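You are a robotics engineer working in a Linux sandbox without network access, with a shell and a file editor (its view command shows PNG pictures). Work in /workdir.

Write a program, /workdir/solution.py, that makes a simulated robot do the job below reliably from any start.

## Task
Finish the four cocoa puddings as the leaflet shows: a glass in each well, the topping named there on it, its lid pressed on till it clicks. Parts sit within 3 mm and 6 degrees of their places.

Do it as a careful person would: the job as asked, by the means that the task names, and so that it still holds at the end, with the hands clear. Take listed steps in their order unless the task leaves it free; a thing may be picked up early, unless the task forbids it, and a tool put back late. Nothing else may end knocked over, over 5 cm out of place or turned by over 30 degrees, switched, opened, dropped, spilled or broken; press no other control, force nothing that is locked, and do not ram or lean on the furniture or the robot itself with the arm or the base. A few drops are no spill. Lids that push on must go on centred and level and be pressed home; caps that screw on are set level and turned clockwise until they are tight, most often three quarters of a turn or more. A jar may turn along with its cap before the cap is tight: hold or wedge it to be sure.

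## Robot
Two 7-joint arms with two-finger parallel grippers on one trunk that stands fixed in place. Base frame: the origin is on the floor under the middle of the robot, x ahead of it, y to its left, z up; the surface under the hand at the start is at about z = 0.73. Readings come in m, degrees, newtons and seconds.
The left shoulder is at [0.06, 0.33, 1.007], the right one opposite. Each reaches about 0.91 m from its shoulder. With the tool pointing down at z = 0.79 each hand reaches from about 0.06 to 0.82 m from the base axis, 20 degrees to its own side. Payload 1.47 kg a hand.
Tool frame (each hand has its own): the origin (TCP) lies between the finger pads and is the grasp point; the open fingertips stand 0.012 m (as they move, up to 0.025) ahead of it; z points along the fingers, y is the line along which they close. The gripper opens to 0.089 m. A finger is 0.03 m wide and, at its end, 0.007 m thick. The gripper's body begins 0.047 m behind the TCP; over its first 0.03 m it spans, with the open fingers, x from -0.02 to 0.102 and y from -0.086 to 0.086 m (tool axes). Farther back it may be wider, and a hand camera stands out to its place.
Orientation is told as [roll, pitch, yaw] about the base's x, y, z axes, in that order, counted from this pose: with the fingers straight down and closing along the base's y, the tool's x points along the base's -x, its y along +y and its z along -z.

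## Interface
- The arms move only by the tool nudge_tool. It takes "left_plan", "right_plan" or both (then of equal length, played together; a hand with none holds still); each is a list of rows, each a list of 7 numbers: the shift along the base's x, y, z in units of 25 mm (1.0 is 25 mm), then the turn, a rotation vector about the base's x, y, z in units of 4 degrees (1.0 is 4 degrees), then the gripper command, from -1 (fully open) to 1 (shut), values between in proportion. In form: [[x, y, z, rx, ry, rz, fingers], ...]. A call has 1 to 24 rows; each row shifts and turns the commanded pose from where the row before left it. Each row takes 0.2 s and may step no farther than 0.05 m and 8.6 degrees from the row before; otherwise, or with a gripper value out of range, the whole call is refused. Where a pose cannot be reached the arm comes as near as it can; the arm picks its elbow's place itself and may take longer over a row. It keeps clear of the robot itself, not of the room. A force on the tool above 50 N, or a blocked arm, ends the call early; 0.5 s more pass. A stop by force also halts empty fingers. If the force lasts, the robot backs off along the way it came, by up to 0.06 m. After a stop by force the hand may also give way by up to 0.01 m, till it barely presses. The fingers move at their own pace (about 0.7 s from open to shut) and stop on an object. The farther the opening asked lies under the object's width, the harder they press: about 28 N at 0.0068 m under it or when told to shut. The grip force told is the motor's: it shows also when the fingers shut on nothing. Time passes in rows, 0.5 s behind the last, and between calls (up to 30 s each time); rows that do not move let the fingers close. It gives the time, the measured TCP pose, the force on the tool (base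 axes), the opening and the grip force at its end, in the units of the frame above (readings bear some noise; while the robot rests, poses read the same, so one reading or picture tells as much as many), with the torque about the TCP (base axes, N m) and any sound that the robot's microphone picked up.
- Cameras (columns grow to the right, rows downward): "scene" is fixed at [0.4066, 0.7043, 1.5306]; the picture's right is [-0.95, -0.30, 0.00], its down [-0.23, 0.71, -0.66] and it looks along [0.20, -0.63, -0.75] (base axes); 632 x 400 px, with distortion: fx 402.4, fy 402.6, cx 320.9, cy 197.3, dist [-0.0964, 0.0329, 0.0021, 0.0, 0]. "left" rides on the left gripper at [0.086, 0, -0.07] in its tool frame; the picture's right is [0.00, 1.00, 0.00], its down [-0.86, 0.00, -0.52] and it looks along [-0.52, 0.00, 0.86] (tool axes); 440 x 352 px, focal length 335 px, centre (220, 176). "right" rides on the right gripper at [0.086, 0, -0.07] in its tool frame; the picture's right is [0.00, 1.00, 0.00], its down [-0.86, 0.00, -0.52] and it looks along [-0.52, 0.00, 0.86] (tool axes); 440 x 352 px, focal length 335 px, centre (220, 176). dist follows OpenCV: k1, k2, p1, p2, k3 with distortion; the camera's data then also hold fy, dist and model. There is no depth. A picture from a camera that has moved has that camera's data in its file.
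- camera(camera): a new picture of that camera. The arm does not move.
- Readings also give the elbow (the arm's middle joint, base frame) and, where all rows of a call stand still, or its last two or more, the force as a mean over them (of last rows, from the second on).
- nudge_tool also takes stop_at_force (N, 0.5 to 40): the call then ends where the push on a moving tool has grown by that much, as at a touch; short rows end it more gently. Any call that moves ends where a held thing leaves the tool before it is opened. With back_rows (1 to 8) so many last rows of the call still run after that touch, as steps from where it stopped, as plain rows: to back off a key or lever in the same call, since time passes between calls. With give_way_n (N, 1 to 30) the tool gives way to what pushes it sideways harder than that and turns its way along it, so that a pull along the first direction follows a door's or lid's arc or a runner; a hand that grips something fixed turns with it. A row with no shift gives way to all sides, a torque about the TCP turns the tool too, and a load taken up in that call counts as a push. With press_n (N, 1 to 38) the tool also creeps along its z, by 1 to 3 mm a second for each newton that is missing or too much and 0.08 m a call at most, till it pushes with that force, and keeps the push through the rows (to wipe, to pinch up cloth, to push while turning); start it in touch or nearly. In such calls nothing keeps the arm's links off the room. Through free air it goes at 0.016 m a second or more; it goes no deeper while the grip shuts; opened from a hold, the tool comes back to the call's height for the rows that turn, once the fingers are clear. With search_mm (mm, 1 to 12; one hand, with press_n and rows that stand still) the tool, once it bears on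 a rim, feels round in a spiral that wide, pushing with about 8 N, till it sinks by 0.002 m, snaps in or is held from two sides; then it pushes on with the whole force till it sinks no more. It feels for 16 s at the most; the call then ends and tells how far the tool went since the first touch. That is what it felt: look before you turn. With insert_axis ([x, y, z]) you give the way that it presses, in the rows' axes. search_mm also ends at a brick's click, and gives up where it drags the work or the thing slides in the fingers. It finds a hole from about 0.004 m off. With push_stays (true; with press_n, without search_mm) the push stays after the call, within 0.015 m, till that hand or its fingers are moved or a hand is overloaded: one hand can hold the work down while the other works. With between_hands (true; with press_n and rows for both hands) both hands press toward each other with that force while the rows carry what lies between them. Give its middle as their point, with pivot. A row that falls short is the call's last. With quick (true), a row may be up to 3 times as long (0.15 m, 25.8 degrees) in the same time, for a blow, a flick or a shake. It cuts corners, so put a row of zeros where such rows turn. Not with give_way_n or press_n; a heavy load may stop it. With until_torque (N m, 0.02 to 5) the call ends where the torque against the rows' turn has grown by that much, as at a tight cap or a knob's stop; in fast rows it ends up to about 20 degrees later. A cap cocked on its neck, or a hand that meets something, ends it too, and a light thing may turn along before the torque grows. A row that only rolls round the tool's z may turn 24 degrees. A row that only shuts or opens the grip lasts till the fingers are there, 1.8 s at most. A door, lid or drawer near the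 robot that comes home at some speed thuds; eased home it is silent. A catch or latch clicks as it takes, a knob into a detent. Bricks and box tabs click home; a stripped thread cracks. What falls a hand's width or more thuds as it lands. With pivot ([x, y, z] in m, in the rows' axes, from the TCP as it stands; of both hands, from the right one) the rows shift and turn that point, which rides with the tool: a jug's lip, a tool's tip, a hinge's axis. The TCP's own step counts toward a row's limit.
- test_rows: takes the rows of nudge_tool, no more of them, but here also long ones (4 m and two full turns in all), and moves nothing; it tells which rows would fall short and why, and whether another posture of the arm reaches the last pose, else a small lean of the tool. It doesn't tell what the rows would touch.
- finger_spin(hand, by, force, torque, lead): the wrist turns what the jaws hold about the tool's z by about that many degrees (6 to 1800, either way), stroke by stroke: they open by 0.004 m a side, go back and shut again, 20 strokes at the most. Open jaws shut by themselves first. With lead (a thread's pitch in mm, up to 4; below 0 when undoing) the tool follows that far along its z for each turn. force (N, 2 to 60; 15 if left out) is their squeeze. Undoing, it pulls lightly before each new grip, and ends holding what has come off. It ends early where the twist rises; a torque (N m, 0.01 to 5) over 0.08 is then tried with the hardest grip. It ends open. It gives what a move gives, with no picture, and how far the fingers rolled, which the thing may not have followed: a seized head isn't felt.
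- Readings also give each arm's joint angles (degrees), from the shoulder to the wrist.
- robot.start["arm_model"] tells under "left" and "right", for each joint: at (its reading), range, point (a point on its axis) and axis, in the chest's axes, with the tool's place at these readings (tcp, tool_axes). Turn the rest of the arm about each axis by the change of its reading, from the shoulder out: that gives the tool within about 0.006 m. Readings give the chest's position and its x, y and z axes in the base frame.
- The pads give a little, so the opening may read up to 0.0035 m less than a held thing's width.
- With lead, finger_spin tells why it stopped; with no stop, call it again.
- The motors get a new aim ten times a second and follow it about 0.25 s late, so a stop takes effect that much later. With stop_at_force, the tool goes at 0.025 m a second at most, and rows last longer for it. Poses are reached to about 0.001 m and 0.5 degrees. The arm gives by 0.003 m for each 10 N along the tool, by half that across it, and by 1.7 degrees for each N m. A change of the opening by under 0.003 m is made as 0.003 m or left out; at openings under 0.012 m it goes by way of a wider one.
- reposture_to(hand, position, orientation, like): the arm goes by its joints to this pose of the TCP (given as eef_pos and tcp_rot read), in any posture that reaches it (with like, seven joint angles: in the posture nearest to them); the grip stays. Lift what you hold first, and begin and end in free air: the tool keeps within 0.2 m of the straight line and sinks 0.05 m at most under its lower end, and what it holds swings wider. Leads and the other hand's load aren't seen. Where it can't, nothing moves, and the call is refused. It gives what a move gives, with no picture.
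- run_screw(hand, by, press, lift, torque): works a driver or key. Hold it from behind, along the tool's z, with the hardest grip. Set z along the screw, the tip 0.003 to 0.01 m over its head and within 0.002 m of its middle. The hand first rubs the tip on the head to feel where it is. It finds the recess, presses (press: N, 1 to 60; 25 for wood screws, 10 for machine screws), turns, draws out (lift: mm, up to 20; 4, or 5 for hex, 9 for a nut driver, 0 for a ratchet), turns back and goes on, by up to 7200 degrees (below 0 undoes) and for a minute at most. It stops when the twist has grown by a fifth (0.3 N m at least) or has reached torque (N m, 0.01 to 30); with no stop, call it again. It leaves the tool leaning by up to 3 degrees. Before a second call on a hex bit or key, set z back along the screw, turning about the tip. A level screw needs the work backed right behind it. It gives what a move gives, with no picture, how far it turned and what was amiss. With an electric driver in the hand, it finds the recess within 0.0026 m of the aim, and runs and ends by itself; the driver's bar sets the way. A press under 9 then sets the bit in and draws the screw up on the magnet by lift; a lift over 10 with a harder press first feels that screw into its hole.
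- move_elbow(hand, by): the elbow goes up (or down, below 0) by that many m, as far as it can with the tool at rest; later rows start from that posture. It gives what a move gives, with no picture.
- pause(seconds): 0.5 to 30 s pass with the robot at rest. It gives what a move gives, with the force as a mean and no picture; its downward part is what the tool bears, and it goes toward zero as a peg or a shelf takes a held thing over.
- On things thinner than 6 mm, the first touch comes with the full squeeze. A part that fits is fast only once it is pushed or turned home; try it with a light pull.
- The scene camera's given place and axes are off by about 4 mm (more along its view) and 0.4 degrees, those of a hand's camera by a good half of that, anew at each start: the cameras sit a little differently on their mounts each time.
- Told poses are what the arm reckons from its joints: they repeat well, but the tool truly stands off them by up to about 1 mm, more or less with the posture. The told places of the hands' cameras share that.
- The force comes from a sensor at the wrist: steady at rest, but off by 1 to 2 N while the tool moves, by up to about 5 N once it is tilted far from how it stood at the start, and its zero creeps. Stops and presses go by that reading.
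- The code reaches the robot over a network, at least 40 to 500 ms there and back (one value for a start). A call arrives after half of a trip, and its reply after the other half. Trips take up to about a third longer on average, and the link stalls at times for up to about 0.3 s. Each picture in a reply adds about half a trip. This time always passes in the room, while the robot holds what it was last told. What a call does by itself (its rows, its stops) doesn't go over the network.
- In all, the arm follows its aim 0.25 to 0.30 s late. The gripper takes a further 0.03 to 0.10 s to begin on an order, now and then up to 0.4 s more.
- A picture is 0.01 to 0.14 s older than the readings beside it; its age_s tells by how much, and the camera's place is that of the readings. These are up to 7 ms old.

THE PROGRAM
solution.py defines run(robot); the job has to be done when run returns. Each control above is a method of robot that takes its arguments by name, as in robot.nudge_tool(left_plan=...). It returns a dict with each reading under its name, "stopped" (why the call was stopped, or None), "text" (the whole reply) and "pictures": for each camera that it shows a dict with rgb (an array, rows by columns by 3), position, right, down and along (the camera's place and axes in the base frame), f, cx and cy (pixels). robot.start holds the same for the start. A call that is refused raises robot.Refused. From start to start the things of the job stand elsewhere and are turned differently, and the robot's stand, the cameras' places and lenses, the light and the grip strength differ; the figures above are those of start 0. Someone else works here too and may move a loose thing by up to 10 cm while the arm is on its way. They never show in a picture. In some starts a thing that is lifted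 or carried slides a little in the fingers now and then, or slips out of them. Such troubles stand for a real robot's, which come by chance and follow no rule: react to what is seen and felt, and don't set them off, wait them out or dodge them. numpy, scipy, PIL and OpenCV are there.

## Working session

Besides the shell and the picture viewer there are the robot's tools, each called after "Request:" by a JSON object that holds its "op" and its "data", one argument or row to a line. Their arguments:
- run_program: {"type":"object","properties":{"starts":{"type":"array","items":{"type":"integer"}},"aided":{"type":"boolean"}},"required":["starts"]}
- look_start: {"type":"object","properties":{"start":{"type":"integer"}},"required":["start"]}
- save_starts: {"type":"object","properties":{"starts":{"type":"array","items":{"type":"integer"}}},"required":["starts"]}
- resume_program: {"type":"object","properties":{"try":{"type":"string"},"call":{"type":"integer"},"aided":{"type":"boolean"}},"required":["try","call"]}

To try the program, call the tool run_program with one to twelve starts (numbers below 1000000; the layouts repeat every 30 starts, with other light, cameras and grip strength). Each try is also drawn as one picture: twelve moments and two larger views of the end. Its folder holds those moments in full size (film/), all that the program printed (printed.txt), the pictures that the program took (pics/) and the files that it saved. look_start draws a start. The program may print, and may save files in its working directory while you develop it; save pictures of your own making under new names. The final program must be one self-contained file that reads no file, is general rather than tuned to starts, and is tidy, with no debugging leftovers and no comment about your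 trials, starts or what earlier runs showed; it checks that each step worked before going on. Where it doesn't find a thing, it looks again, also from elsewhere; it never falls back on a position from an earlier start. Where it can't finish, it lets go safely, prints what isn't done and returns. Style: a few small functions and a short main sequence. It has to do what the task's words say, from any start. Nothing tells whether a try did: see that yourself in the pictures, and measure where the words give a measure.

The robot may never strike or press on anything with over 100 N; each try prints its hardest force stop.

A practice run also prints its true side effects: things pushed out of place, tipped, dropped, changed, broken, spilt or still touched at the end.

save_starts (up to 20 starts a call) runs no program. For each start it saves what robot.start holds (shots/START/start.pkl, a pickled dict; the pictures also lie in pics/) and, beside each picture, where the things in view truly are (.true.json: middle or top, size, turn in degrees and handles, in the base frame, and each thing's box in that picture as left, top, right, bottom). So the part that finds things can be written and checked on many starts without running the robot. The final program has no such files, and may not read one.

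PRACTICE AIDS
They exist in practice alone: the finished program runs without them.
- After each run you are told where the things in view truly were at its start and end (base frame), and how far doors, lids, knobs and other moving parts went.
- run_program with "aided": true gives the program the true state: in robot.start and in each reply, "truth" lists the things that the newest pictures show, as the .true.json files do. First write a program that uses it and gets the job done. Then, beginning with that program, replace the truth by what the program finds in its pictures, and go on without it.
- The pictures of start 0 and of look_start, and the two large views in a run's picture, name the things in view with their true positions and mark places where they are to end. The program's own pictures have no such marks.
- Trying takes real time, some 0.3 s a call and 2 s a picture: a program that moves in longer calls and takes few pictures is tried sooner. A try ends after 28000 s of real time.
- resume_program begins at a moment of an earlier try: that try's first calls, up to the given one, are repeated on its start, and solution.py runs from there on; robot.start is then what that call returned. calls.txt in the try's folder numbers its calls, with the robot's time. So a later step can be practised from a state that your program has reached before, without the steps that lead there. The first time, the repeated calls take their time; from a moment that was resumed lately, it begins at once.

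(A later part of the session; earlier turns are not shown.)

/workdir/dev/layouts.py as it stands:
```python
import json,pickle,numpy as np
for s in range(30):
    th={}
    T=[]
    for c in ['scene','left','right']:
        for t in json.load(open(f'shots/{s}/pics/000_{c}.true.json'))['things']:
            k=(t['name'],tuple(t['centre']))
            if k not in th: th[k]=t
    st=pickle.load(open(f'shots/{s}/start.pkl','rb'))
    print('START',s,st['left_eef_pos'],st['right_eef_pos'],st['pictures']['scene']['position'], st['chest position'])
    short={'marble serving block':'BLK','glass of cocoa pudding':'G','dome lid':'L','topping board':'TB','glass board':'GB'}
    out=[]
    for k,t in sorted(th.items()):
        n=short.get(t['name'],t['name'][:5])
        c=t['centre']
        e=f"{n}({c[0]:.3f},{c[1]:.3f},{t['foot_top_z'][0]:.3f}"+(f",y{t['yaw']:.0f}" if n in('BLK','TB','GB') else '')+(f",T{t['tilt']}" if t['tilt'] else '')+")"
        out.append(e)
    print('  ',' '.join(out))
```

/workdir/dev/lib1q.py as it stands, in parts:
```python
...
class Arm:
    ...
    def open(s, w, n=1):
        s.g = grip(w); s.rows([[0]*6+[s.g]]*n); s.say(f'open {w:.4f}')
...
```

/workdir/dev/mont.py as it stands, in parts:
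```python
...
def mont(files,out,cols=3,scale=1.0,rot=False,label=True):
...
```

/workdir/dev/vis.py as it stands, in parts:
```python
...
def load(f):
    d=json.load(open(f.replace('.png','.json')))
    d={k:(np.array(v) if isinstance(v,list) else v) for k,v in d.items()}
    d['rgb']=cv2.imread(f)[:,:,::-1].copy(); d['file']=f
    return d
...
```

```bash
cd /workdir && cat dev/lib1q.py && cat dev/exp7.py && cat dev/vis.py && cat dev/mont.py && ls runs dev
```

```text
import numpy as np, cv2, pickle, json
from scipy.spatial.transform import Rotation as Rot
DOWN = np.diag([-1.0, 1.0, -1.0])
UP = np.array([0, 0, 1.0])
SH = {'left': np.array([0.06, 0.33, 1.007]), 'right': np.array([0.06, -0.33, 1.007])}
def att(yaw, tilt=0.0, roll=0.0):
    return Rot.from_euler('ZYX', [yaw, -tilt, roll], degrees=True).as_matrix() @ np.diag([1.0, -1.0, -1.0])
def angles(R):
    y, t, r = Rot.from_matrix(R @ np.diag([1.0, -1.0, -1.0])).as_euler('ZYX', degrees=True)
    return np.array([y, -t, r])
def rpy(R): return Rot.from_matrix(R @ DOWN).as_euler('xyz', degrees=True)
def grip(w): return float(np.clip(1 - 2*w/0.0888, -1, 1))
def tip(w):
    s = 0.644 - (0.0888 - w)/0.11
    return 0.012 + 0.055*(np.sqrt(1 - s*s) - 0.765)
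def az(h, p): return float(np.degrees(np.arctan2(p[1]-SH[h][1], p[0]-SH[h][0])))
class Arm:
    def __init__(s, robot, h):
        s.robot, s.h, s.r, s.g = robot, h, robot.start, -1.0
    @property
    def p(s): return np.array(s.r[s.h+'_eef_pos'])
    @property
    def R(s): return Rot.from_euler('xyz', s.r[s.h+'_tcp_rot'], degrees=True).as_matrix() @ DOWN
    @property
    def w(s): return s.r[s.h+'_width']
    def say(s, tag=''):
        r, h = s.r, s.h
        extra = {k: v for k, v in r.items() if not k.startswith(('left', 'right', 'chest', 'stopped')) and k not in ('text', 'pictures', 'time', 'truth', 'arm_model')}
        print(tag, h[0], r.get('time'), r[h+'_eef_pos'], angles(s.R).round(1), 'F', r[h+'_contact_force'], 'w', r[h+'_width'], r[h+'_grip_force'], 'q', np.round(r[h+'_joint angles']).astype(int), (r['stopped'] or '')[:90], extra or '')
    def rows(s, rows, **kw):
        s.r = s.robot.nudge_tool(**{s.h+'_plan': [list(map(float, r)) for r in rows]}, **kw)
    def go(s, p, a=None, step=0.035, hold=0, tag='go', **kw):
        a0 = angles(s.R)
        a = a0 if a is None else np.array(list(a) + [0]*(3-len(a)), float)
        d = np.array(p) - s.p
        n = int(max(1, np.ceil(np.linalg.norm(d)/step), np.ceil(np.abs(a-a0).sum()/8)))
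        Rs = [att(*(a0 + (a-a0)*i/n)) for i in range(n+1)]
        rows = [[*(d/n/0.025), *(Rot.from_matrix(Rs[i+1] @ Rs[i].T).as_rotvec(degrees=True)/4), s.g] for i in range(n)] + [[0]*6+[s.g]]*hold
        for i in range(0, len(rows), 24):
            s.rows(rows[i:i+24], **kw)
            if s.r['stopped']: break
        if tag: s.say(tag)
    def shift(s, d, n=1, tag='shift', hold=0, **kw):
        s.rows([[*(np.array(d)/n/0.025), 0, 0, 0, s.g]]*n + [[0]*6+[s.g]]*hold, **kw)
        if tag: s.say(tag)
    def fine(s, p, a=None, **kw):
        s.go(p, a, tag='', **kw)
        for i in range(3):
            if np.linalg.norm(s.p-p) < 0.0004: break
            s.go(p, a, tag='')
        s.say(f'fine{i} {((s.p-p)*1000).round(1)}')
    def open(s, w, n=1):
        s.g = grip(w); s.rows([[0]*6+[s.g]]*n); s.say(f'open {w:.4f}')
    def home(s, p, a):
        s.r = s.robot.reposture_to(hand=s.h, position=list(map(float, p)), orientation=list(map(float, rpy(att(*a)))), like=[0, 0, 0, 110, 0, 60, 0])
    def pic(s):
        return s.robot.camera(camera=s.h)['pictures'][s.h]
    def cam_at(s, c, a, tag='go'):
        s.go(np.array(c) - att(*a) @ [0.086, 0, -0.07], a, tag=tag); return s.pic()
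def wrist_gap(h, p, R):
    d = p - 0.247*R[:, 2] - SH[h]
    ax = d @ R[:, 2]
    return np.hypot(ax, np.linalg.norm(d - ax*R[:, 2]) - 0.076)
def run(robot):
    L, Rr = Arm(robot, 'left'), Arm(robot, 'right')
    seen, log = {}, []
    def note(r):
        tr = r['truth'] if isinstance(r['truth'], list) else r['truth']['things']
        for t in tr: seen[(t['name'], tuple(t['centre']))] = t
        return tr
    note(robot.start)
    def shot(A, c, a, tag):
        R = att(*a); p = np.array(c) - R @ [0.086, 0, -0.07]
        back = (SH[A.h] - p) * [1, 1, 0]; back /= np.linalg.norm(back)
        for i in range(30):
            if wrist_gap(A.h, p, R) < 0.63: break
            p = p + back*0.005
        if i > 12: return
        A.go(p, a, tag='', hold=1)
        r = robot.camera(camera=A.h)
        pic = dict(r['pictures'][A.h]); pic['rgb'] = cv2.imencode('.png', pic['rgb'])[1]
        log.append(dict(tag=tag, hand=A.h, pic=pic, truth=note(r), p=A.p, R=A.R, w=A.w, q=A.r[A.h+'_joint angles'], stopped=A.r['stopped'], miss=float(np.linalg.norm(A.p-p))))
    L.home([0.45, 0.45, 1.0], (0, 31)); Rr.home([0.45, -0.45, 1.0], (0, 31))
    for c in [(0.53, 0.36), (0.72, 0.36), (0.72, 0.12), (0.53, 0.12)]:
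        shot(L, (*c, 1.10), (0, 31), 'survey')
    L.home([0.45, 0.45, 1.0], (0, 31))
    for c in [(0.53, -0.34), (0.76, -0.34), (0.76, -0.08), (0.53, -0.08)]:
        shot(Rr, (*c, 1.10), (0, 31), 'survey')
    things = list(seen.values())
    for A in (Rr, L):
        for t in things:
            n, c = t['name'], np.array(t['centre'])
            if 'board' in n or 'leaflet' in n: continue
            if (A is L) != (c[1] > 0.06 or 'block' in n or 'glass' in n): continue
            z = 0.975 if A is L else 0.94
            yaw = az(A.h, c)
            views = [(0, 31)] if 'glass' in n or 'block' in n else [(0, 31), (40, 55)] if 'lid' in n else [(0, 31), (45, 55), (-45, 55), (0, 5)]
            for dy, tilt in views:
                R = att(yaw+dy, tilt); ray = R @ [-0.46, 0, 0.89]
                shot(A, c + ray*(z - c[2])/ray[2], (yaw+dy, tilt), (n, tuple(t['centre'])))
        A.go(A.p + [0, 0, 0.08], tag='')
        A.r = robot.reposture_to(hand=A.h, position=[0.45, 0.45 if A is L else -0.45, 1.0], orientation=list(map(float, rpy(att(0, 31)))), like=[0, 0, 0, 110, 0, 60, 0])
    pickle.dump(log, open('data.pkl', 'wb'))
    print(len(log), 'pics; worst miss', round(max(l['miss'] for l in log), 4), [l['stopped'] for l in log if l['stopped']])
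import cv2,json,numpy as np,glob
def load(f):
    d=json.load(open(f.replace('.png','.json')))
    d={k:(np.array(v) if isinstance(v,list) else v) for k,v in d.items()}
    d['rgb']=cv2.imread(f)[:,:,::-1].copy(); d['file']=f
    return d
def project(pic,P):
    q=(np.asarray(P,float)-pic['position'])@np.array([pic['right'],pic['down'],pic['along']]).T
    return q[...,:2]/q[...,2:]*pic['f']+[pic['cx'],pic['cy']]
def plane(pic,o,u,v,nu,nv,res):
    a=(np.arange(nu)-nu/2)*res; b=(np.arange(nv)-nv/2)*res
    P=np.array(o)+a[None,:,None]*np.array(u)+b[:,None,None]*np.array(v)
    uv=project(pic,P).astype(np.float32)-0.5
    return cv2.remap(pic['rgb'],uv[...,0],uv[...,1],cv2.INTER_CUBIC)
def grid(im,res,step=0.01,col=(0,255,255)):
    im=im.copy(); h,w=im.shape[:2]; s=step/res
    ov=im.copy()
    for k in range(-40,41):
        x=int(round(w/2+k*s)); y=int(round(h/2+k*s))
        cv2.line(ov,(x,0),(x,h),col if k else (255,0,0),1); cv2.line(ov,(0,y),(w,y),col if k else (255,0,0),1)
    return cv2.addWeighted(im,0.75,ov,0.25,0)
def save(im,f='/workdir/dev/m.png'): cv2.imwrite(f,im[:,:,::-1])
import sys,cv2,numpy as np
def mont(files,out,cols=3,scale=1.0,rot=False,label=True):
    ims=[]
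    for f in files:
        im=cv2.imread(f) if isinstance(f,str) else f
        if rot: im=im[::-1,::-1].copy()
        im=cv2.resize(im,None,fx=scale,fy=scale,interpolation=cv2.INTER_CUBIC)
        if label and isinstance(f,str): cv2.putText(im,'/'.join(f.split('/')[-3::2]),(4,14),0,0.45,(0,255,255),1)
        ims.append(im)
    h=max(i.shape[0] for i in ims); w=max(i.shape[1] for i in ims)
    rows=(len(ims)+cols-1)//cols
    M=np.zeros((rows*h,cols*w,3),np.uint8)
    for k,i in enumerate(ims): M[k//cols*h:k//cols*h+i.shape[0],k%cols*w:k%cols*w+i.shape[1]]=i
    cv2.imwrite(out,M)
if __name__=='__main__':
    mont(sys.argv[4:],'/workdir/dev/m.png',int(sys.argv[1]),float(sys.argv[2]),sys.argv[3]=='r')
dev:
exp2.py
exp3.py
exp4.py
exp5.py
exp6.py
exp7.py
layouts.py
lib0.py
lib1.py
lib1q.py
m.png
mont.py
vis.py

runs:
002_start1
004_start0
005_start0
006_start0
007_start22
008_start22
009_start22
010_start1
010_start13
010_start15
```

```bash
cd /workdir && python3 dev/layouts.py | head -150; cat shots/0/pics/*scene*.true.json | head -80
```

```text
START 0 [0.4269, 0.1785, 1.0033] [0.4297, -0.1716, 1.0225] [0.4066 0.7043 1.5306] [-0.0002, 0.0, 1.007]
   choco(0.712,-0.171,0.740) L(0.517,-0.199,0.740) L(0.589,-0.074,0.740) L(0.674,-0.098,0.740) L(0.703,-0.246,0.728,T11) GB(0.615,0.377,0.730,y-90) G(0.555,0.333,0.740) G(0.589,0.413,0.740) G(0.665,0.421,0.740) G(0.673,0.324,0.740) BLK(0.661,0.163,0.730,y3) merin(0.585,-0.259,0.730) pista(0.784,-0.142,0.730) straw(0.593,-0.004,0.740) TB(0.613,-0.089,0.730,y-90)
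START 1 [0.3879, 0.0563, 1.084] [0.4487, -0.3744, 1.0021] [0.3684 0.5763 1.4806] [-0.0, -0.0, 1.0071]
   choco(0.831,-0.327,0.730) L(0.573,-0.234,0.740) L(0.597,-0.419,0.730) L(0.665,-0.197,0.740) L(0.734,-0.294,0.740) G(0.599,0.266,0.740) G(0.611,0.179,0.740) G(0.696,0.188,0.740) G(0.708,0.281,0.740) BLK(0.666,-0.005,0.730,y-90) merin(0.741,-0.131,0.740) pista(0.522,-0.381,0.726,T34) straw(0.710,-0.409,0.730) TB(0.665,-0.240,0.730,y-90)
START 2 [0.4219, 0.1909, 1.0746] [0.4393, -0.144, 1.0022] [0.0864 1.2355 1.9197] [0.0, 0.0, 1.0071]
   choco(0.508,-0.322,0.730) L(0.615,-0.097,0.740) L(0.631,-0.214,0.740) L(0.680,-0.308,0.730) L(0.730,-0.098,0.740) GB(0.606,0.330,0.730,y-95) G(0.550,0.380,0.740) G(0.580,0.290,0.740) G(0.637,0.375,0.740) G(0.651,0.282,0.740) BLK(0.632,0.119,0.730,y-90) merin(0.453,-0.096,0.727,T37) pista(0.656,-0.015,0.740) straw(0.518,-0.244,0.740) TB(0.615,-0.140,0.730,y-90)
START 3 [0.5269, 0.2321, 0.9937] [0.3765, -0.1097, 1.0756] [0.1786 0.6761 1.4676] [0.0, 0.0001, 1.0069]
   choco(0.662,0.013,0.740) L(0.540,-0.158,0.740) L(0.619,-0.266,0.730) L(0.633,-0.048,0.740) L(0.768,-0.232,0.729,T12) GB(0.610,0.377,0.730,y-89) G(0.550,0.420,0.740) G(0.551,0.332,0.740) G(0.629,0.339,0.740) G(0.660,0.421,0.740) BLK(0.617,0.159,0.730,y-90) merin(0.527,-0.005,0.740) pista(0.751,-0.078,0.740) puddi(0.888,0.210,0.730) straw(0.430,-0.044,0.721,T139) TB(0.611,-0.101,0.730,y-94)
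START 4 [0.4224, 0.1888, 1.0748] [0.4262, -0.1804, 1.0302] [0.2514 0.7875 1.3525] [0.0001, 0.0, 1.007]
   choco(0.509,-0.264,0.730) L(0.604,-0.040,0.740) L(0.664,-0.154,0.740) L(0.785,-0.208,0.729,T11) L(0.804,-0.114,0.730) GB(0.615,0.377,0.730,y-90) G(0.555,0.333,0.740) G(0.555,0.421,0.740) G(0.657,0.326,0.740) G(0.682,0.407,0.740) BLK(0.659,0.164,0.730,y3) merin(0.517,-0.116,0.740) pista(0.646,-0.244,0.730) straw(0.441,-0.050,0.730) TB(0.615,-0.090,0.730,y-90)
START 5 [0.4385, 0.1476, 1.0031] [0.3528, -0.6034, 1.0808] [0.4082 0.7265 1.5031] [-0.0, 0.0002, 1.0069]
   choco(0.828,-0.248,0.730) L(0.643,-0.305,0.730) L(0.646,-0.200,0.740) L(0.665,-0.097,0.740) L(0.765,-0.044,0.740) GB(0.654,0.333,0.730,y-93) G(0.592,0.292,0.740) G(0.596,0.380,0.740) G(0.705,0.375,0.740) G(0.725,0.281,0.740) BLK(0.676,0.114,0.730,y-89) merin(0.636,-0.028,0.740) pista(0.560,-0.124,0.740) straw(0.755,-0.304,0.730)
START 6 [0.4185, 0.1982, 1.0822] [0.4446, -0.1285, 0.9834] [0.149  1.0063 1.6358] [0.0001, 0.0001, 1.007]
   choco(0.516,-0.241,0.730) L(0.506,-0.122,0.740) L(0.615,-0.048,0.740) L(0.674,-0.134,0.740) L(0.792,-0.165,0.729,T11) GB(0.604,0.380,0.730,y-94) G(0.541,0.341,0.740) G(0.547,0.429,0.740) G(0.650,0.333,0.740) G(0.657,0.421,0.740) BLK(0.615,0.165,0.730,y-90) merin(0.604,0.052,0.726,T38) pista(0.562,-0.245,0.730) straw(0.723,-0.247,0.721,T112) TB(0.615,-0.090,0.730,y-90)
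START 7 [0.4625, 0.6534, 1.0067] [0.5615, -0.3202, 1.0246] [0.39   0.7771 1.6458] [0.0001, -0.0, 1.007]
   choco(0.586,-0.113,0.740) L(0.634,-0.206,0.740) L(0.714,-0.315,0.730) L(0.715,-0.202,0.740) L(0.829,-0.242,0.740) G(0.658,0.290,0.740) G(0.663,0.377,0.740) G(0.773,0.371,0.740) G(0.780,0.279,0.740) BLK(0.715,0.115,0.730,y-90) merin(0.850,0.071,0.730) pista(0.621,-0.299,0.730) straw(0.713,-0.019,0.740) TB(0.715,-0.140,0.730,y-90)
START 8 [0.4279, 0.1764, 1.0234] [0.3275, -0.6289, 1.0548] [ 0.1659 -0.2902  2.2062] [0.0001, 0.0001, 1.0071]
   choco(0.640,-0.344,0.730) L(0.577,-0.165,0.740) L(0.663,-0.093,0.740) L(0.675,-0.196,0.740) L(0.714,-0.290,0.740) GB(0.631,0.272,0.730,y-92) G(0.572,0.318,0.740) G(0.582,0.226,0.740) G(0.682,0.314,0.740) G(0.688,0.226,0.740) BLK(0.647,0.059,0.730,y-88) merin(0.513,-0.359,0.730) pista(0.784,-0.248,0.730) straw(0.500,-0.235,0.740)
START 9 [0.416, 0.2027, 1.016] [0.4325, -0.1644, 0.9971] [0.4234 0.7781 1.3653] [-0.0001, 0.0001, 1.0072]
   choco(0.834,-0.181,0.730) L(0.661,-0.107,0.740) L(0.665,-0.202,0.740) L(0.750,-0.288,0.727,T13) L(0.758,-0.127,0.740) GB(0.662,0.327,0.730,y-94) G(0.599,0.287,0.740) G(0.605,0.374,0.740) G(0.674,0.351,0.740) G(0.709,0.279,0.740) BLK(0.714,0.113,0.730,y-93) merin(0.489,-0.115,0.730) pista(0.600,-0.310,0.730) straw(0.773,-0.025,0.740) TB(0.665,-0.140,0.730,y-90)
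START 10 [0.4469, 0.122, 1.0586] [0.4701, -0.2391, 0.9811] [0.3035 0.6165 1.4524] [-0.0, 0.0001, 1.007]
   choco(0.475,-0.160,0.740) L(0.602,-0.242,0.740) L(0.603,-0.347,0.729,T11) L(0.696,-0.237,0.740) L(0.716,-0.337,0.728,T13) GB(0.625,0.267,0.730,y-90) G(0.565,0.311,0.740) G(0.566,0.223,0.740) G(0.675,0.312,0.740) G(0.676,0.224,0.740) BLK(0.615,0.065,0.730,y-90) merin(0.794,-0.287,0.730) pista(0.662,-0.049,0.725,T35) straw(0.511,-0.352,0.730) TB(0.615,-0.190,0.730,y-90)
START 11 [0.4774, 0.2409, 1.012] [0.3649, -0.1419, 1.0772] [0.3546 0.8722 1.4053] [0.0, -0.0001, 1.0069]
   choco(0.472,-0.009,0.740) L(0.615,0.003,0.740) L(0.630,-0.082,0.740) L(0.748,-0.191,0.729,T12) L(0.754,-0.088,0.740) GB(0.610,0.435,0.730,y-90) G(0.560,0.479,0.740) G(0.585,0.387,0.740) G(0.660,0.391,0.740) G(0.660,0.479,0.740) BLK(0.645,0.208,0.730,y-90) merin(0.624,0.075,0.740) pista(0.592,-0.205,0.730) puddi(0.878,0.192,0.730) straw(0.515,-0.150,0.740) TB(0.615,-0.040,0.730,y-90)
START 12 [0.4455, 0.1246, 1.0147] [0.5731, -0.3047, 0.9974] [-0.1239  1.16    1.7393] [-0.0001, -0.0, 1.0068]
   choco(0.672,-0.132,0.740) L(0.643,-0.294,0.740) L(0.665,-0.198,0.740) L(0.671,-0.415,0.730) L(0.761,-0.273,0.740) GB(0.665,0.234,0.730,y-92) G(0.597,0.182,0.740) G(0.606,0.280,0.740) G(0.713,0.188,0.740) G(0.716,0.275,0.740) BLK(0.679,0.012,0.730,y-94) merin(0.493,-0.211,0.730) pista(0.540,-0.308,0.740) straw(0.555,-0.384,0.730) TB(0.665,-0.240,0.730,y-90)
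START 13 [0.4452, 0.1262, 1.027] [0.4167, -0.2659, 1.0848] [ 0.2632 -1.0425  1.5827] [0.0002, 0.0, 1.0071]
   choco(0.561,-0.320,0.740) L(0.665,-0.302,0.740) L(0.665,-0.197,0.740) L(0.764,-0.330,0.740) L(0.765,-0.197,0.740) GB(0.681,0.221,0.730,y-90) G(0.621,0.264,0.740) G(0.647,0.184,0.740) G(0.702,0.262,0.740) G(0.731,0.177,0.740) BLK(0.665,0.015,0.730,y-90) merin(0.793,-0.074,0.717,T122) pista(0.506,-0.221,0.724,T40) straw(0.641,-0.386,0.730) TB(0.665,-0.240,0.730,y-90)
START 14 [0.4477, 0.1162, 0.9867] [0.4741, -0.3433, 1.0064] [0.4167 0.6346 1.4115] [-0.0, -0.0001, 1.0071]
   choco(0.758,-0.163,0.740) L(0.615,-0.302,0.740) L(0.654,-0.217,0.740) L(0.712,-0.392,0.729,T12) L(0.801,-0.263,0.730) GB(0.624,0.224,0.730,y-89) G(0.564,0.267,0.740) G(0.565,0.179,0.740) G(0.674,0.269,0.740) G(0.675,0.181,0.740) BLK(0.664,0.011,0.730,y-83) merin(0.523,-0.201,0.740) pista(0.570,-0.392,0.730) straw(0.625,-0.144,0.740) TB(0.615,-0.240,0.730,y-90)
START 15 [0.4057, 0.2227, 1.0848] [0.4333, -0.1631, 1.058] [0.425  0.7711 1.4439] [0.0001, 0.0001, 1.007]
   choco(0.636,0.063,0.722,T142) L(0.645,-0.057,0.740) L(0.654,-0.133,0.740) L(0.700,-0.259,0.729,T10) L(0.731,-0.010,0.740) G(0.607,0.328,0.740) G(0.616,0.407,0.740) G(0.692,0.326,0.740) G(0.719,0.414,0.740) BLK(0.698,0.171,0.730,y-88) merin(0.554,-0.010,0.740) pista(0.530,-0.060,0.740) straw(0.782,-0.124,0.740) TB(0.645,-0.100,0.730,y-90)
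START 16 [0.44, 0.1431, 1.0648] [0.4277, -0.2777, 1.0617] [0.3492 0.6329 1.4097] [-0.0002, 0.0, 1.0071]
   choco(0.745,-0.030,0.730) L(0.522,-0.364,0.730) L(0.594,-0.238,0.740) L(0.615,-0.147,0.740) L(0.734,-0.114,0.740) GB(0.625,0.268,0.730,y-90) G(0.566,0.224,0.740) G(0.595,0.294,0.740) G(0.675,0.313,0.740) G(0.676,0.225,0.740) BLK(0.615,0.065,0.730,y-90) merin(0.621,-0.061,0.740) pista(0.705,-0.341,0.730) straw(0.632,-0.334,0.730) TB(0.615,-0.190,0.730,y-90)
START 17 [0.4226, 0.1891, 1.0851] [0.5696, -0.2857, 0.9993] [0.2107 1.0108 1.5612] [-0.0003, -0.0, 1.0071]
   choco(0.513,-0.322,0.730) L(0.596,-0.196,0.740) L(0.615,-0.097,0.740) L(0.734,-0.072,0.740) L(0.800,-0.184,0.730) GB(0.609,0.332,0.730,y-91) G(0.548,0.290,0.740) G(0.560,0.362,0.740) G(0.658,0.288,0.740) G(0.660,0.376,0.740) BLK(0.623,0.121,0.730,y-90) merin(0.764,0.137,0.730) pista(0.524,-0.279,0.723,T40) straw(0.597,-0.019,0.740) TB(0.615,-0.140,0.730,y-90)
START 18 [0.4091, 0.2162, 1.0839] [0.4351, -0.1575, 1.0028] [0.3793 0.5923 1.5328] [-0.0, -0.0, 1.0071]
   choco(0.778,-0.261,0.730) L(0.534,-0.322,0.730) L(0.641,-0.103,0.740) L(0.689,-0.203,0.740) L(0.807,-0.189,0.730) GB(0.614,0.330,0.730,y-88) G(0.542,0.295,0.740) G(0.553,0.372,0.740) G(0.636,0.278,0.740) G(0.683,0.367,0.740) BLK(0.639,0.113,0.730,y-90) merin(0.722,-0.126,0.740) pista(0.680,-0.024,0.740) straw(0.749,-0.031,0.740) TB(0.615,-0.140,0.730,y-90)
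START 19 [0.4496, 0.1093, 1.0395] [0.4443, -0.2507, 1.0792] [0.158  0.553  1.3931] [-0.0, 0.0001, 1.0069]
   choco(0.778,-0.294,0.730) L(0.615,-0.147,0.740) L(0.647,-0.354,0.730) L(0.654,-0.237,0.740) L(0.715,-0.147,0.740) GB(0.631,0.271,0.730,y-89) G(0.570,0.313,0.740) G(0.572,0.225,0.740) G(0.649,0.305,0.740) G(0.669,0.223,0.740) BLK(0.652,0.068,0.730,y-90) merin(0.745,-0.245,0.740) pista(0.814,-0.235,0.730) straw(0.620,-0.069,0.740) TB(0.615,-0.190,0.730,y-90)
START 20 [0.4514, 0.1007, 1.0427] [0.4379, -0.2254, 1.07] [0.3224 0.6629 1.3435] [-0.0001, -0.0, 1.007]
   choco(0.728,-0.224,0.740) L(0.537,-0.409,0.729,T11) L(0.610,-0.207,0.740) L(0.617,-0.312,0.740) L(0.763,-0.286,0.740) GB(0.621,0.234,0.730,y-88) G(0.560,0.276,0.740) G(0.594,0.199,0.740) G(0.670,0.279,0.740) G(0.672,0.191,0.740) BLK(0.627,0.015,0.730,y-87) merin(0.620,-0.412,0.717,T122) pista(0.521,-0.313,0.740) straw(0.735,-0.386,0.730) TB(0.613,-0.249,0.730,y-86)
START 21 [0.4487, 0.1141, 1.0048] [0.4062, -0.2208, 1.0846] [ 0.4203 -0.7366  1.3693] [-0.0, -0.0, 1.0068]
   choco(0.790,-0.115,0.740) L(0.581,-0.367,0.730) L(0.650,-0.258,0.740) L(0.681,-0.153,0.740) L(0.784,-0.295,0.740) GB(0.660,0.278,0.730,y-83) G(0.596,0.315,0.740) G(0.606,0.228,0.740) G(0.679,0.322,0.740) G(0.715,0.240,0.740) BLK(0.696,0.068,0.730,y-90) merin(0.662,0.220,0.740) pista(0.658,-0.355,0.730) straw(0.803,-0.223,0.740) TB(0.665,-0.190,0.730,y-90)
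START 22 [0.4441, 0.1316, 1.0259] [0.4142, -0.2704, 1.0221] [ 0.3553 -0.6601  1.4677] [0.0001, 0.0, 1.007]
   choco(0.653,-0.346,0.730) L(0.585,-0.246,0.740) L(0.615,-0.158,0.740) L(0.715,-0.159,0.740) L(0.781,-0.283,0.728,T13) GB(0.615,0.277,0.730,y-90) G(0.555,0.233,0.740) G(0.555,0.331,0.740) G(0.665,0.233,0.740) G(0.665,0.321,0.740) BLK(0.615,0.065,0.730,y-90) merin(0.672,-0.087,0.740) pista(0.578,-0.353,0.730) straw(0.724,-0.087,0.740) TB(0.614,-0.200,0.730,y-91)
START 23 [0.4089, 0.2162, 1.0848] [0.4314, -0.167, 1.0134] [0.3279 0.2916 1.7209] [-0.0, -0.0, 1.007]
   choco(0.714,-0.245,0.730) L(0.595,-0.047,0.740) L(0.611,-0.164,0.740) L(0.624,-0.263,0.730) L(0.709,0.007,0.740) GB(0.615,0.377,0.730,y-90) G(0.555,0.421,0.740) G(0.575,0.343,0.740) G(0.665,0.333,0.740) G(0.665,0.421,0.740) BLK(0.615,0.165,0.730,y-90) merin(0.466,-0.243,0.730) pista(0.596,0.017,0.740) straw(0.780,-0.083,0.730) TB(0.615,-0.090,0.730,y-90)
START 24 [0.4527, 0.0949, 0.9935] [0.3828, -0.2608, 1.0854] [0.0853 0.6628 1.3521] [-0.0, 0.0002, 1.0069]
   choco(0.755,-0.134,0.740) L(0.510,-0.235,0.740) L(0.615,-0.147,0.740) L(0.624,-0.259,0.740) L(0.806,-0.279,0.730) GB(0.603,0.279,0.730,y-93) G(0.541,0.238,0.740) G(0.545,0.326,0.740) G(0.625,0.319,0.740) G(0.651,0.232,0.740) BLK(0.630,0.066,0.730,y-90) merin(0.732,-0.193,0.740) pista(0.471,-0.358,0.730) straw(0.633,-0.078,0.740) TB(0.615,-0.190,0.730,y-90)
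START 25 [0.401, 0.2311, 1.0728] [0.4434, -0.1325, 1.0223] [0.4064 0.7437 1.4865] [0.0001, 0.0, 1.007]
   choco(0.668,-0.262,0.730) L(0.557,-0.133,0.740) L(0.653,-0.082,0.740) L(0.719,0.005,0.740) L(0.755,-0.178,0.740) GB(0.587,0.375,0.730,y-86) G(0.549,0.426,0.740) G(0.551,0.328,0.740) G(0.634,0.422,0.740) G(0.640,0.335,0.740) BLK(0.623,0.154,0.730,y-92) merin(0.619,-0.238,0.730) pista(0.595,0.017,0.740) straw(0.550,-0.244,0.730) TB(0.615,-0.090,0.730,y-90)
START 26 [0.5066, 0.2053, 0.9922] [0.4856, -0.2402, 1.0053] [0.205  1.0617 1.6153] [0.0002, 0.0001, 1.0068]
   choco(0.491,-0.180,0.740) L(0.564,-0.148,0.740) L(0.653,-0.203,0.740) L(0.746,-0.184,0.740) L(0.784,-0.274,0.728,T11) GB(0.608,0.328,0.730,y-92) G(0.550,0.375,0.740) G(0.560,0.278,0.740) G(0.656,0.283,0.740) G(0.660,0.370,0.740) BLK(0.615,0.115,0.730,y-90) merin(0.617,0.002,0.727,T39) pista(0.506,-0.280,0.724,T37) puddi(0.890,0.121,0.730) straw(0.758,0.021,0.730) TB(0.615,-0.140,0.730,y-90)
START 27 [0.4266, 0.1798, 1.0218] [0.377, -0.1067, 1.0755] [0.3151 0.8149 1.3867] [0.0002, -0.0001, 1.0071]
   choco(0.585,0.017,0.740) L(0.608,-0.160,0.740) L(0.615,-0.047,0.740) L(0.722,-0.017,0.740) L(0.788,-0.214,0.728,T11) GB(0.604,0.373,0.730,y-93) G(0.542,0.332,0.740) G(0.584,0.418,0.740) G(0.652,0.327,0.740) G(0.656,0.414,0.740) BLK(0.660,0.162,0.730,y-88) merin(0.447,-0.049,0.730) pista(0.550,-0.257,0.730) straw(0.632,0.012,0.740) TB(0.615,-0.090,0.730,y-90)
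START 28 [0.4514, 0.1029, 0.9754] [0.569, -0.3166, 0.9846] [0.0845 0.8998 1.5278] [-0.0, -0.0, 1.007]
   choco(0.778,-0.352,0.730) L(0.598,-0.393,0.728,T12) L(0.615,-0.302,0.740) L(0.615,-0.197,0.740) L(0.727,-0.221,0.740) GB(0.632,0.221,0.730,y-91) G(0.572,0.266,0.740) G(0.601,0.173,0.740) G(0.679,0.196,0.740) G(0.682,0.264,0.740) BLK(0.647,0.016,0.730,y-91) merin(0.667,-0.125,0.740) pista(0.500,-0.203,0.740) straw(0.523,-0.427,0.730) TB(0.615,-0.240,0.730,y-90)
START 29 [0.4345, 0.1602, 0.9982] [0.4247, -0.184, 1.0191] [0.4452 0.6325 1.6049] [0.0001, 0.0, 1.007]
   choco(0.775,0.031,0.740) L(0.687,-0.021,0.740) L(0.692,-0.118,0.740) L(0.733,-0.261,0.730) L(0.798,-0.157,0.740) GB(0.668,0.377,0.730,y-92) G(0.606,0.335,0.740) G(0.610,0.423,0.740) G(0.716,0.331,0.740) G(0.716,0.402,0.740) BLK(0.688,0.152,0.730,y-90) merin(0.576,-0.180,0.740) pista(0.560,-0.237,0.730) straw(0.645,-0.246,0.730) TB(0.665,-0.090,0.730,y-90)
{"time_s": 0.0, "things": [{"name": "marble serving block", "centre": [0.661, 0.163, 0.743], "size": [0.176, 0.196, 0.026], "yaw": 3.0, "tilt": 0, "foot_top_z": [0.73, 0.756], "box": [241, 189, 332, 270]}, {"name": "glass of cocoa pudding", "centre": [0.589, 0.413, 0.771], "size": [0.052, 0.052, 0.062], "yaw": 24.0, "tilt": 0, "foot_top_z": [0.74, 0.802], "box": [263, 304, 292, 341]}, {"name": "strawberry", "centre": [0.593, -0.004, 0.752], "size": [0.026, 0.026, 0.024], "yaw": -166.0, "tilt": 0, "foot_top_z": [0.74, 0.764], "box": [330, 179, 339, 189]}, {"name": "glass of cocoa pudding", "centre": [0.555, 0.333, 0.771], "size": [0.052, 0.052, 0.062], "yaw": -90.0, "tilt": 0, "foot_top_z": [0.74, 0.802], "box": [294, 276, 319, 309]}, {"name": "meringue", "centre": [0.585, -0.259, 0.742], "size": [0.025, 0.025, 0.024], "yaw": 141.0, "tilt": 0, "foot_top_z":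 [0.73, 0.754], "box": [355, 126, 364, 135]}, {"name": "glass of cocoa pudding", "centre": [0.665, 0.421, 0.771], "size": [0.052, 0.052, 0.062], "yaw": -90.0, "tilt": 0, "foot_top_z": [0.74, 0.802], "box": [227, 297, 256, 334]}, {"name": "pistachio macaron", "centre": [0.784, -0.142, 0.739], "size": [0.03, 0.03, 0.018], "yaw": 2.0, "tilt": 0, "foot_top_z": [0.73, 0.748], "box": [281, 136, 291, 146]}, {"name": "glass of cocoa pudding", "centre": [0.673, 0.324, 0.771], "size": [0.052, 0.052, 0.062], "yaw": -136.0, "tilt": 0, "foot_top_z": [0.74, 0.802], "box": [243, 257, 270, 292]}, {"name": "chocolate truffle", "centre": [0.712, -0.171, 0.751], "size": [0.026, 0.026, 0.022], "yaw": 111.0, "tilt": 0, "foot_top_z": [0.74, 0.762], "box": [308, 132, 316, 141]}, {"name": "dome lid", "centre": [0.589, -0.074, 0.757], "size": [0.059, 0.059, 0.034], "yaw": 177.0, "tilt": 0, "foot_top_z": [0.74, 0.773], "box": [332, 155, 353, 177]}, {"name": "dome lid", "centre": [0.674, -0.098, 0.757], "size": [0.059, 0.059, 0.034], "yaw": 156.0, "tilt": 0, "foot_top_z": [0.74, 0.773], "box": [306, 145, 327, 165]}, {"name": "dome lid", "centre": [0.703, -0.246, 0.752], "size": [0.059, 0.059, 0.034], "yaw": 130.0, "tilt": 11, "foot_top_z": [0.728, 0.776], "box": [312, 115, 331, 131]}, {"name": "dome lid", "centre": [0.517, -0.199, 0.757], "size": [0.059, 0.059, 0.034], "yaw": -15.0, "tilt": 0, "foot_top_z": [0.74, 0.773], "box": [367, 136, 385, 153]}, {"name": "topping board", "centre": [0.613, -0.089, 0.735], "size": [0.26, 0.3, 0.01], "yaw": -90.0, "tilt": 0, "foot_top_z": [0.73, 0.74], "box": [271, 128, 388, 211]}, {"name": "glass board", "centre": [0.615, 0.377, 0.735], "size": [0.18, 0.26, 0.01], "yaw": -90.0, "tilt": 0, "foot_top_z": [0.73, 0.74], "box": [201, 261, 343, 370]}]}
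```

```bash
cd /workdir && cat > dev/d1.py <<'EOF'
import pickle,cv2,numpy as np,sys
sys.path.insert(0,'dev')
from mont import mont
def loadrun(d):
    log=pickle.load(open(d+'/data.pkl','rb'))
    for l in log:
        l['pic']['rgb']=cv2.imdecode(l['pic']['rgb'],1)
    return log
if __name__=='__main__':
    for s in (1,13,15):
        log=loadrun(f'runs/010_start{s}')
        print(s,len(log),[ (i,str(l['tag'])[:14],round(l['miss'],3),np.round(l['q']).astype(int).tolist(),l['p'].round(2).tolist()) for i,l in enumerate(log) if l['miss']>0.003])
    log=loadrun('runs/010_start1')
    print({k:(v if k!='rgb' else v.shape) for k,v in log[0]['pic'].items()})
    mont([l['pic']['rgb'][:,:,::-1] for l in log[:8]],'dev/m.png',4,1.0)
EOF
python3 dev/d1.py
```

```text
1 37 [(11, "('strawberry',", 0.025, [-13, 72, 52, 29, 123, -74, -151], [0.7, -0.39, 0.85]), (13, "('meringue', (", 0.022, [-41, 84, 91, 89, 93, -44, -176], [0.69, -0.19, 0.83]), (15, "('meringue', (", 0.044, [14, 80, 77, 26, 87, -74, -134], [0.7, -0.11, 0.85]), (20, "('chocolate tr", 0.024, [-9, 79, 70, 25, 106, -64, -164], [0.76, -0.33, 0.84]), (21, "('chocolate tr", 0.032, [-41, 84, 92, 67, 91, -52, -175], [0.76, -0.36, 0.83]), (22, "('chocolate tr", 0.008, [8, 88, 74, 32, 51, -76, -91], [0.76, -0.27, 0.83]), (23, "('chocolate tr", 0.047, [4, 84, 81, 22, 70, -70, -123], [0.77, -0.29, 0.84])]
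13 37 [(12, "('meringue', (", 0.071, [4, 79, 79, 29, 97, -70, -160], [0.72, -0.16, 0.84]), (13, "('meringue', (", 0.016, [-23, 86, 95, 66, 88, -56, -175], [0.74, -0.16, 0.84]), (14, "('meringue', (", 0.012, [30, 90, 78, 24, 47, -74, -95], [0.71, -0.04, 0.83]), (15, "('meringue', (", 0.045, [20, 84, 82, 27, 68, -71, -121], [0.72, -0.06, 0.84]), (19, "('pistachio ma", 0.017, [-157, -20, 174, 108, 176, -39, -166], [0.49, -0.21, 0.86]), (20, "('chocolate tr", 0.006, [-172, -10, 175, 127, 176, -13, -175], [0.51, -0.32, 0.84]), (21, "('chocolate tr", 0.072, [-172, -10, 175, 128, 176, -12, -175], [0.51, -0.31, 0.84]), (23, "('chocolate tr", 0.017, [-171, -27, 176, 98, 175, -42, -164], [0.55, -0.31, 0.86]), (24, "('dome lid', (", 0.016, [-163, -29, 176, 99, 174, -24, -170], [0.61, -0.22, 0.84]), (25, "('dome lid', (", 0.045, [-163, -27, 176, 103, 173, -20, -174], [0.61, -0.22, 0.84]), (26, "('dome lid', (", 0.026, [-169, -27, 176, 103, 174, -19, -174], [0.61, -0.28, 0.84]), (27, "('dome lid', (", 0.084, [-168, -26, 175, 104, 174, -18, -174], [0.61, -0.28, 0.84]), (28, "('dome lid', (", 0.076, [-167, -35, 176, 90, 173, -24, -173], [0.65, -0.25, 0.84]), (29, "('dome lid', (", 0.058, [-167, -34, 176, 91, 173, -23, -173], [0.65, -0.25, 0.84]), (30, "('dome lid', (", 0.056, [-171, -39, 176, 84, 174, -26, -174], [0.68, -0.29, 0.84]), (31, "('dome lid', (", 0.103, [-170, -39, 176, 84, 174, -25, -174], [0.68, -0.29, 0.84])]
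15 37 [(36, "('chocolate tr", 0.03, [26, 67, -25, 25, -152, -74, 160], [0.64, 0.08, 0.89])]
{'position': array([0.5295, 0.3568, 1.1009]), 'right': array([ 0.0035, -1.    , -0.0055]), 'down': array([-1.    , -0.0035,  0.0043]), 'along': array([-0.0043,  0.0055, -1.    ]), 'f': 334.6, 'cx': 220.0, 'cy': 176.0, 'age_s': 0.099, 'rgb': (352, 440, 3)}
```

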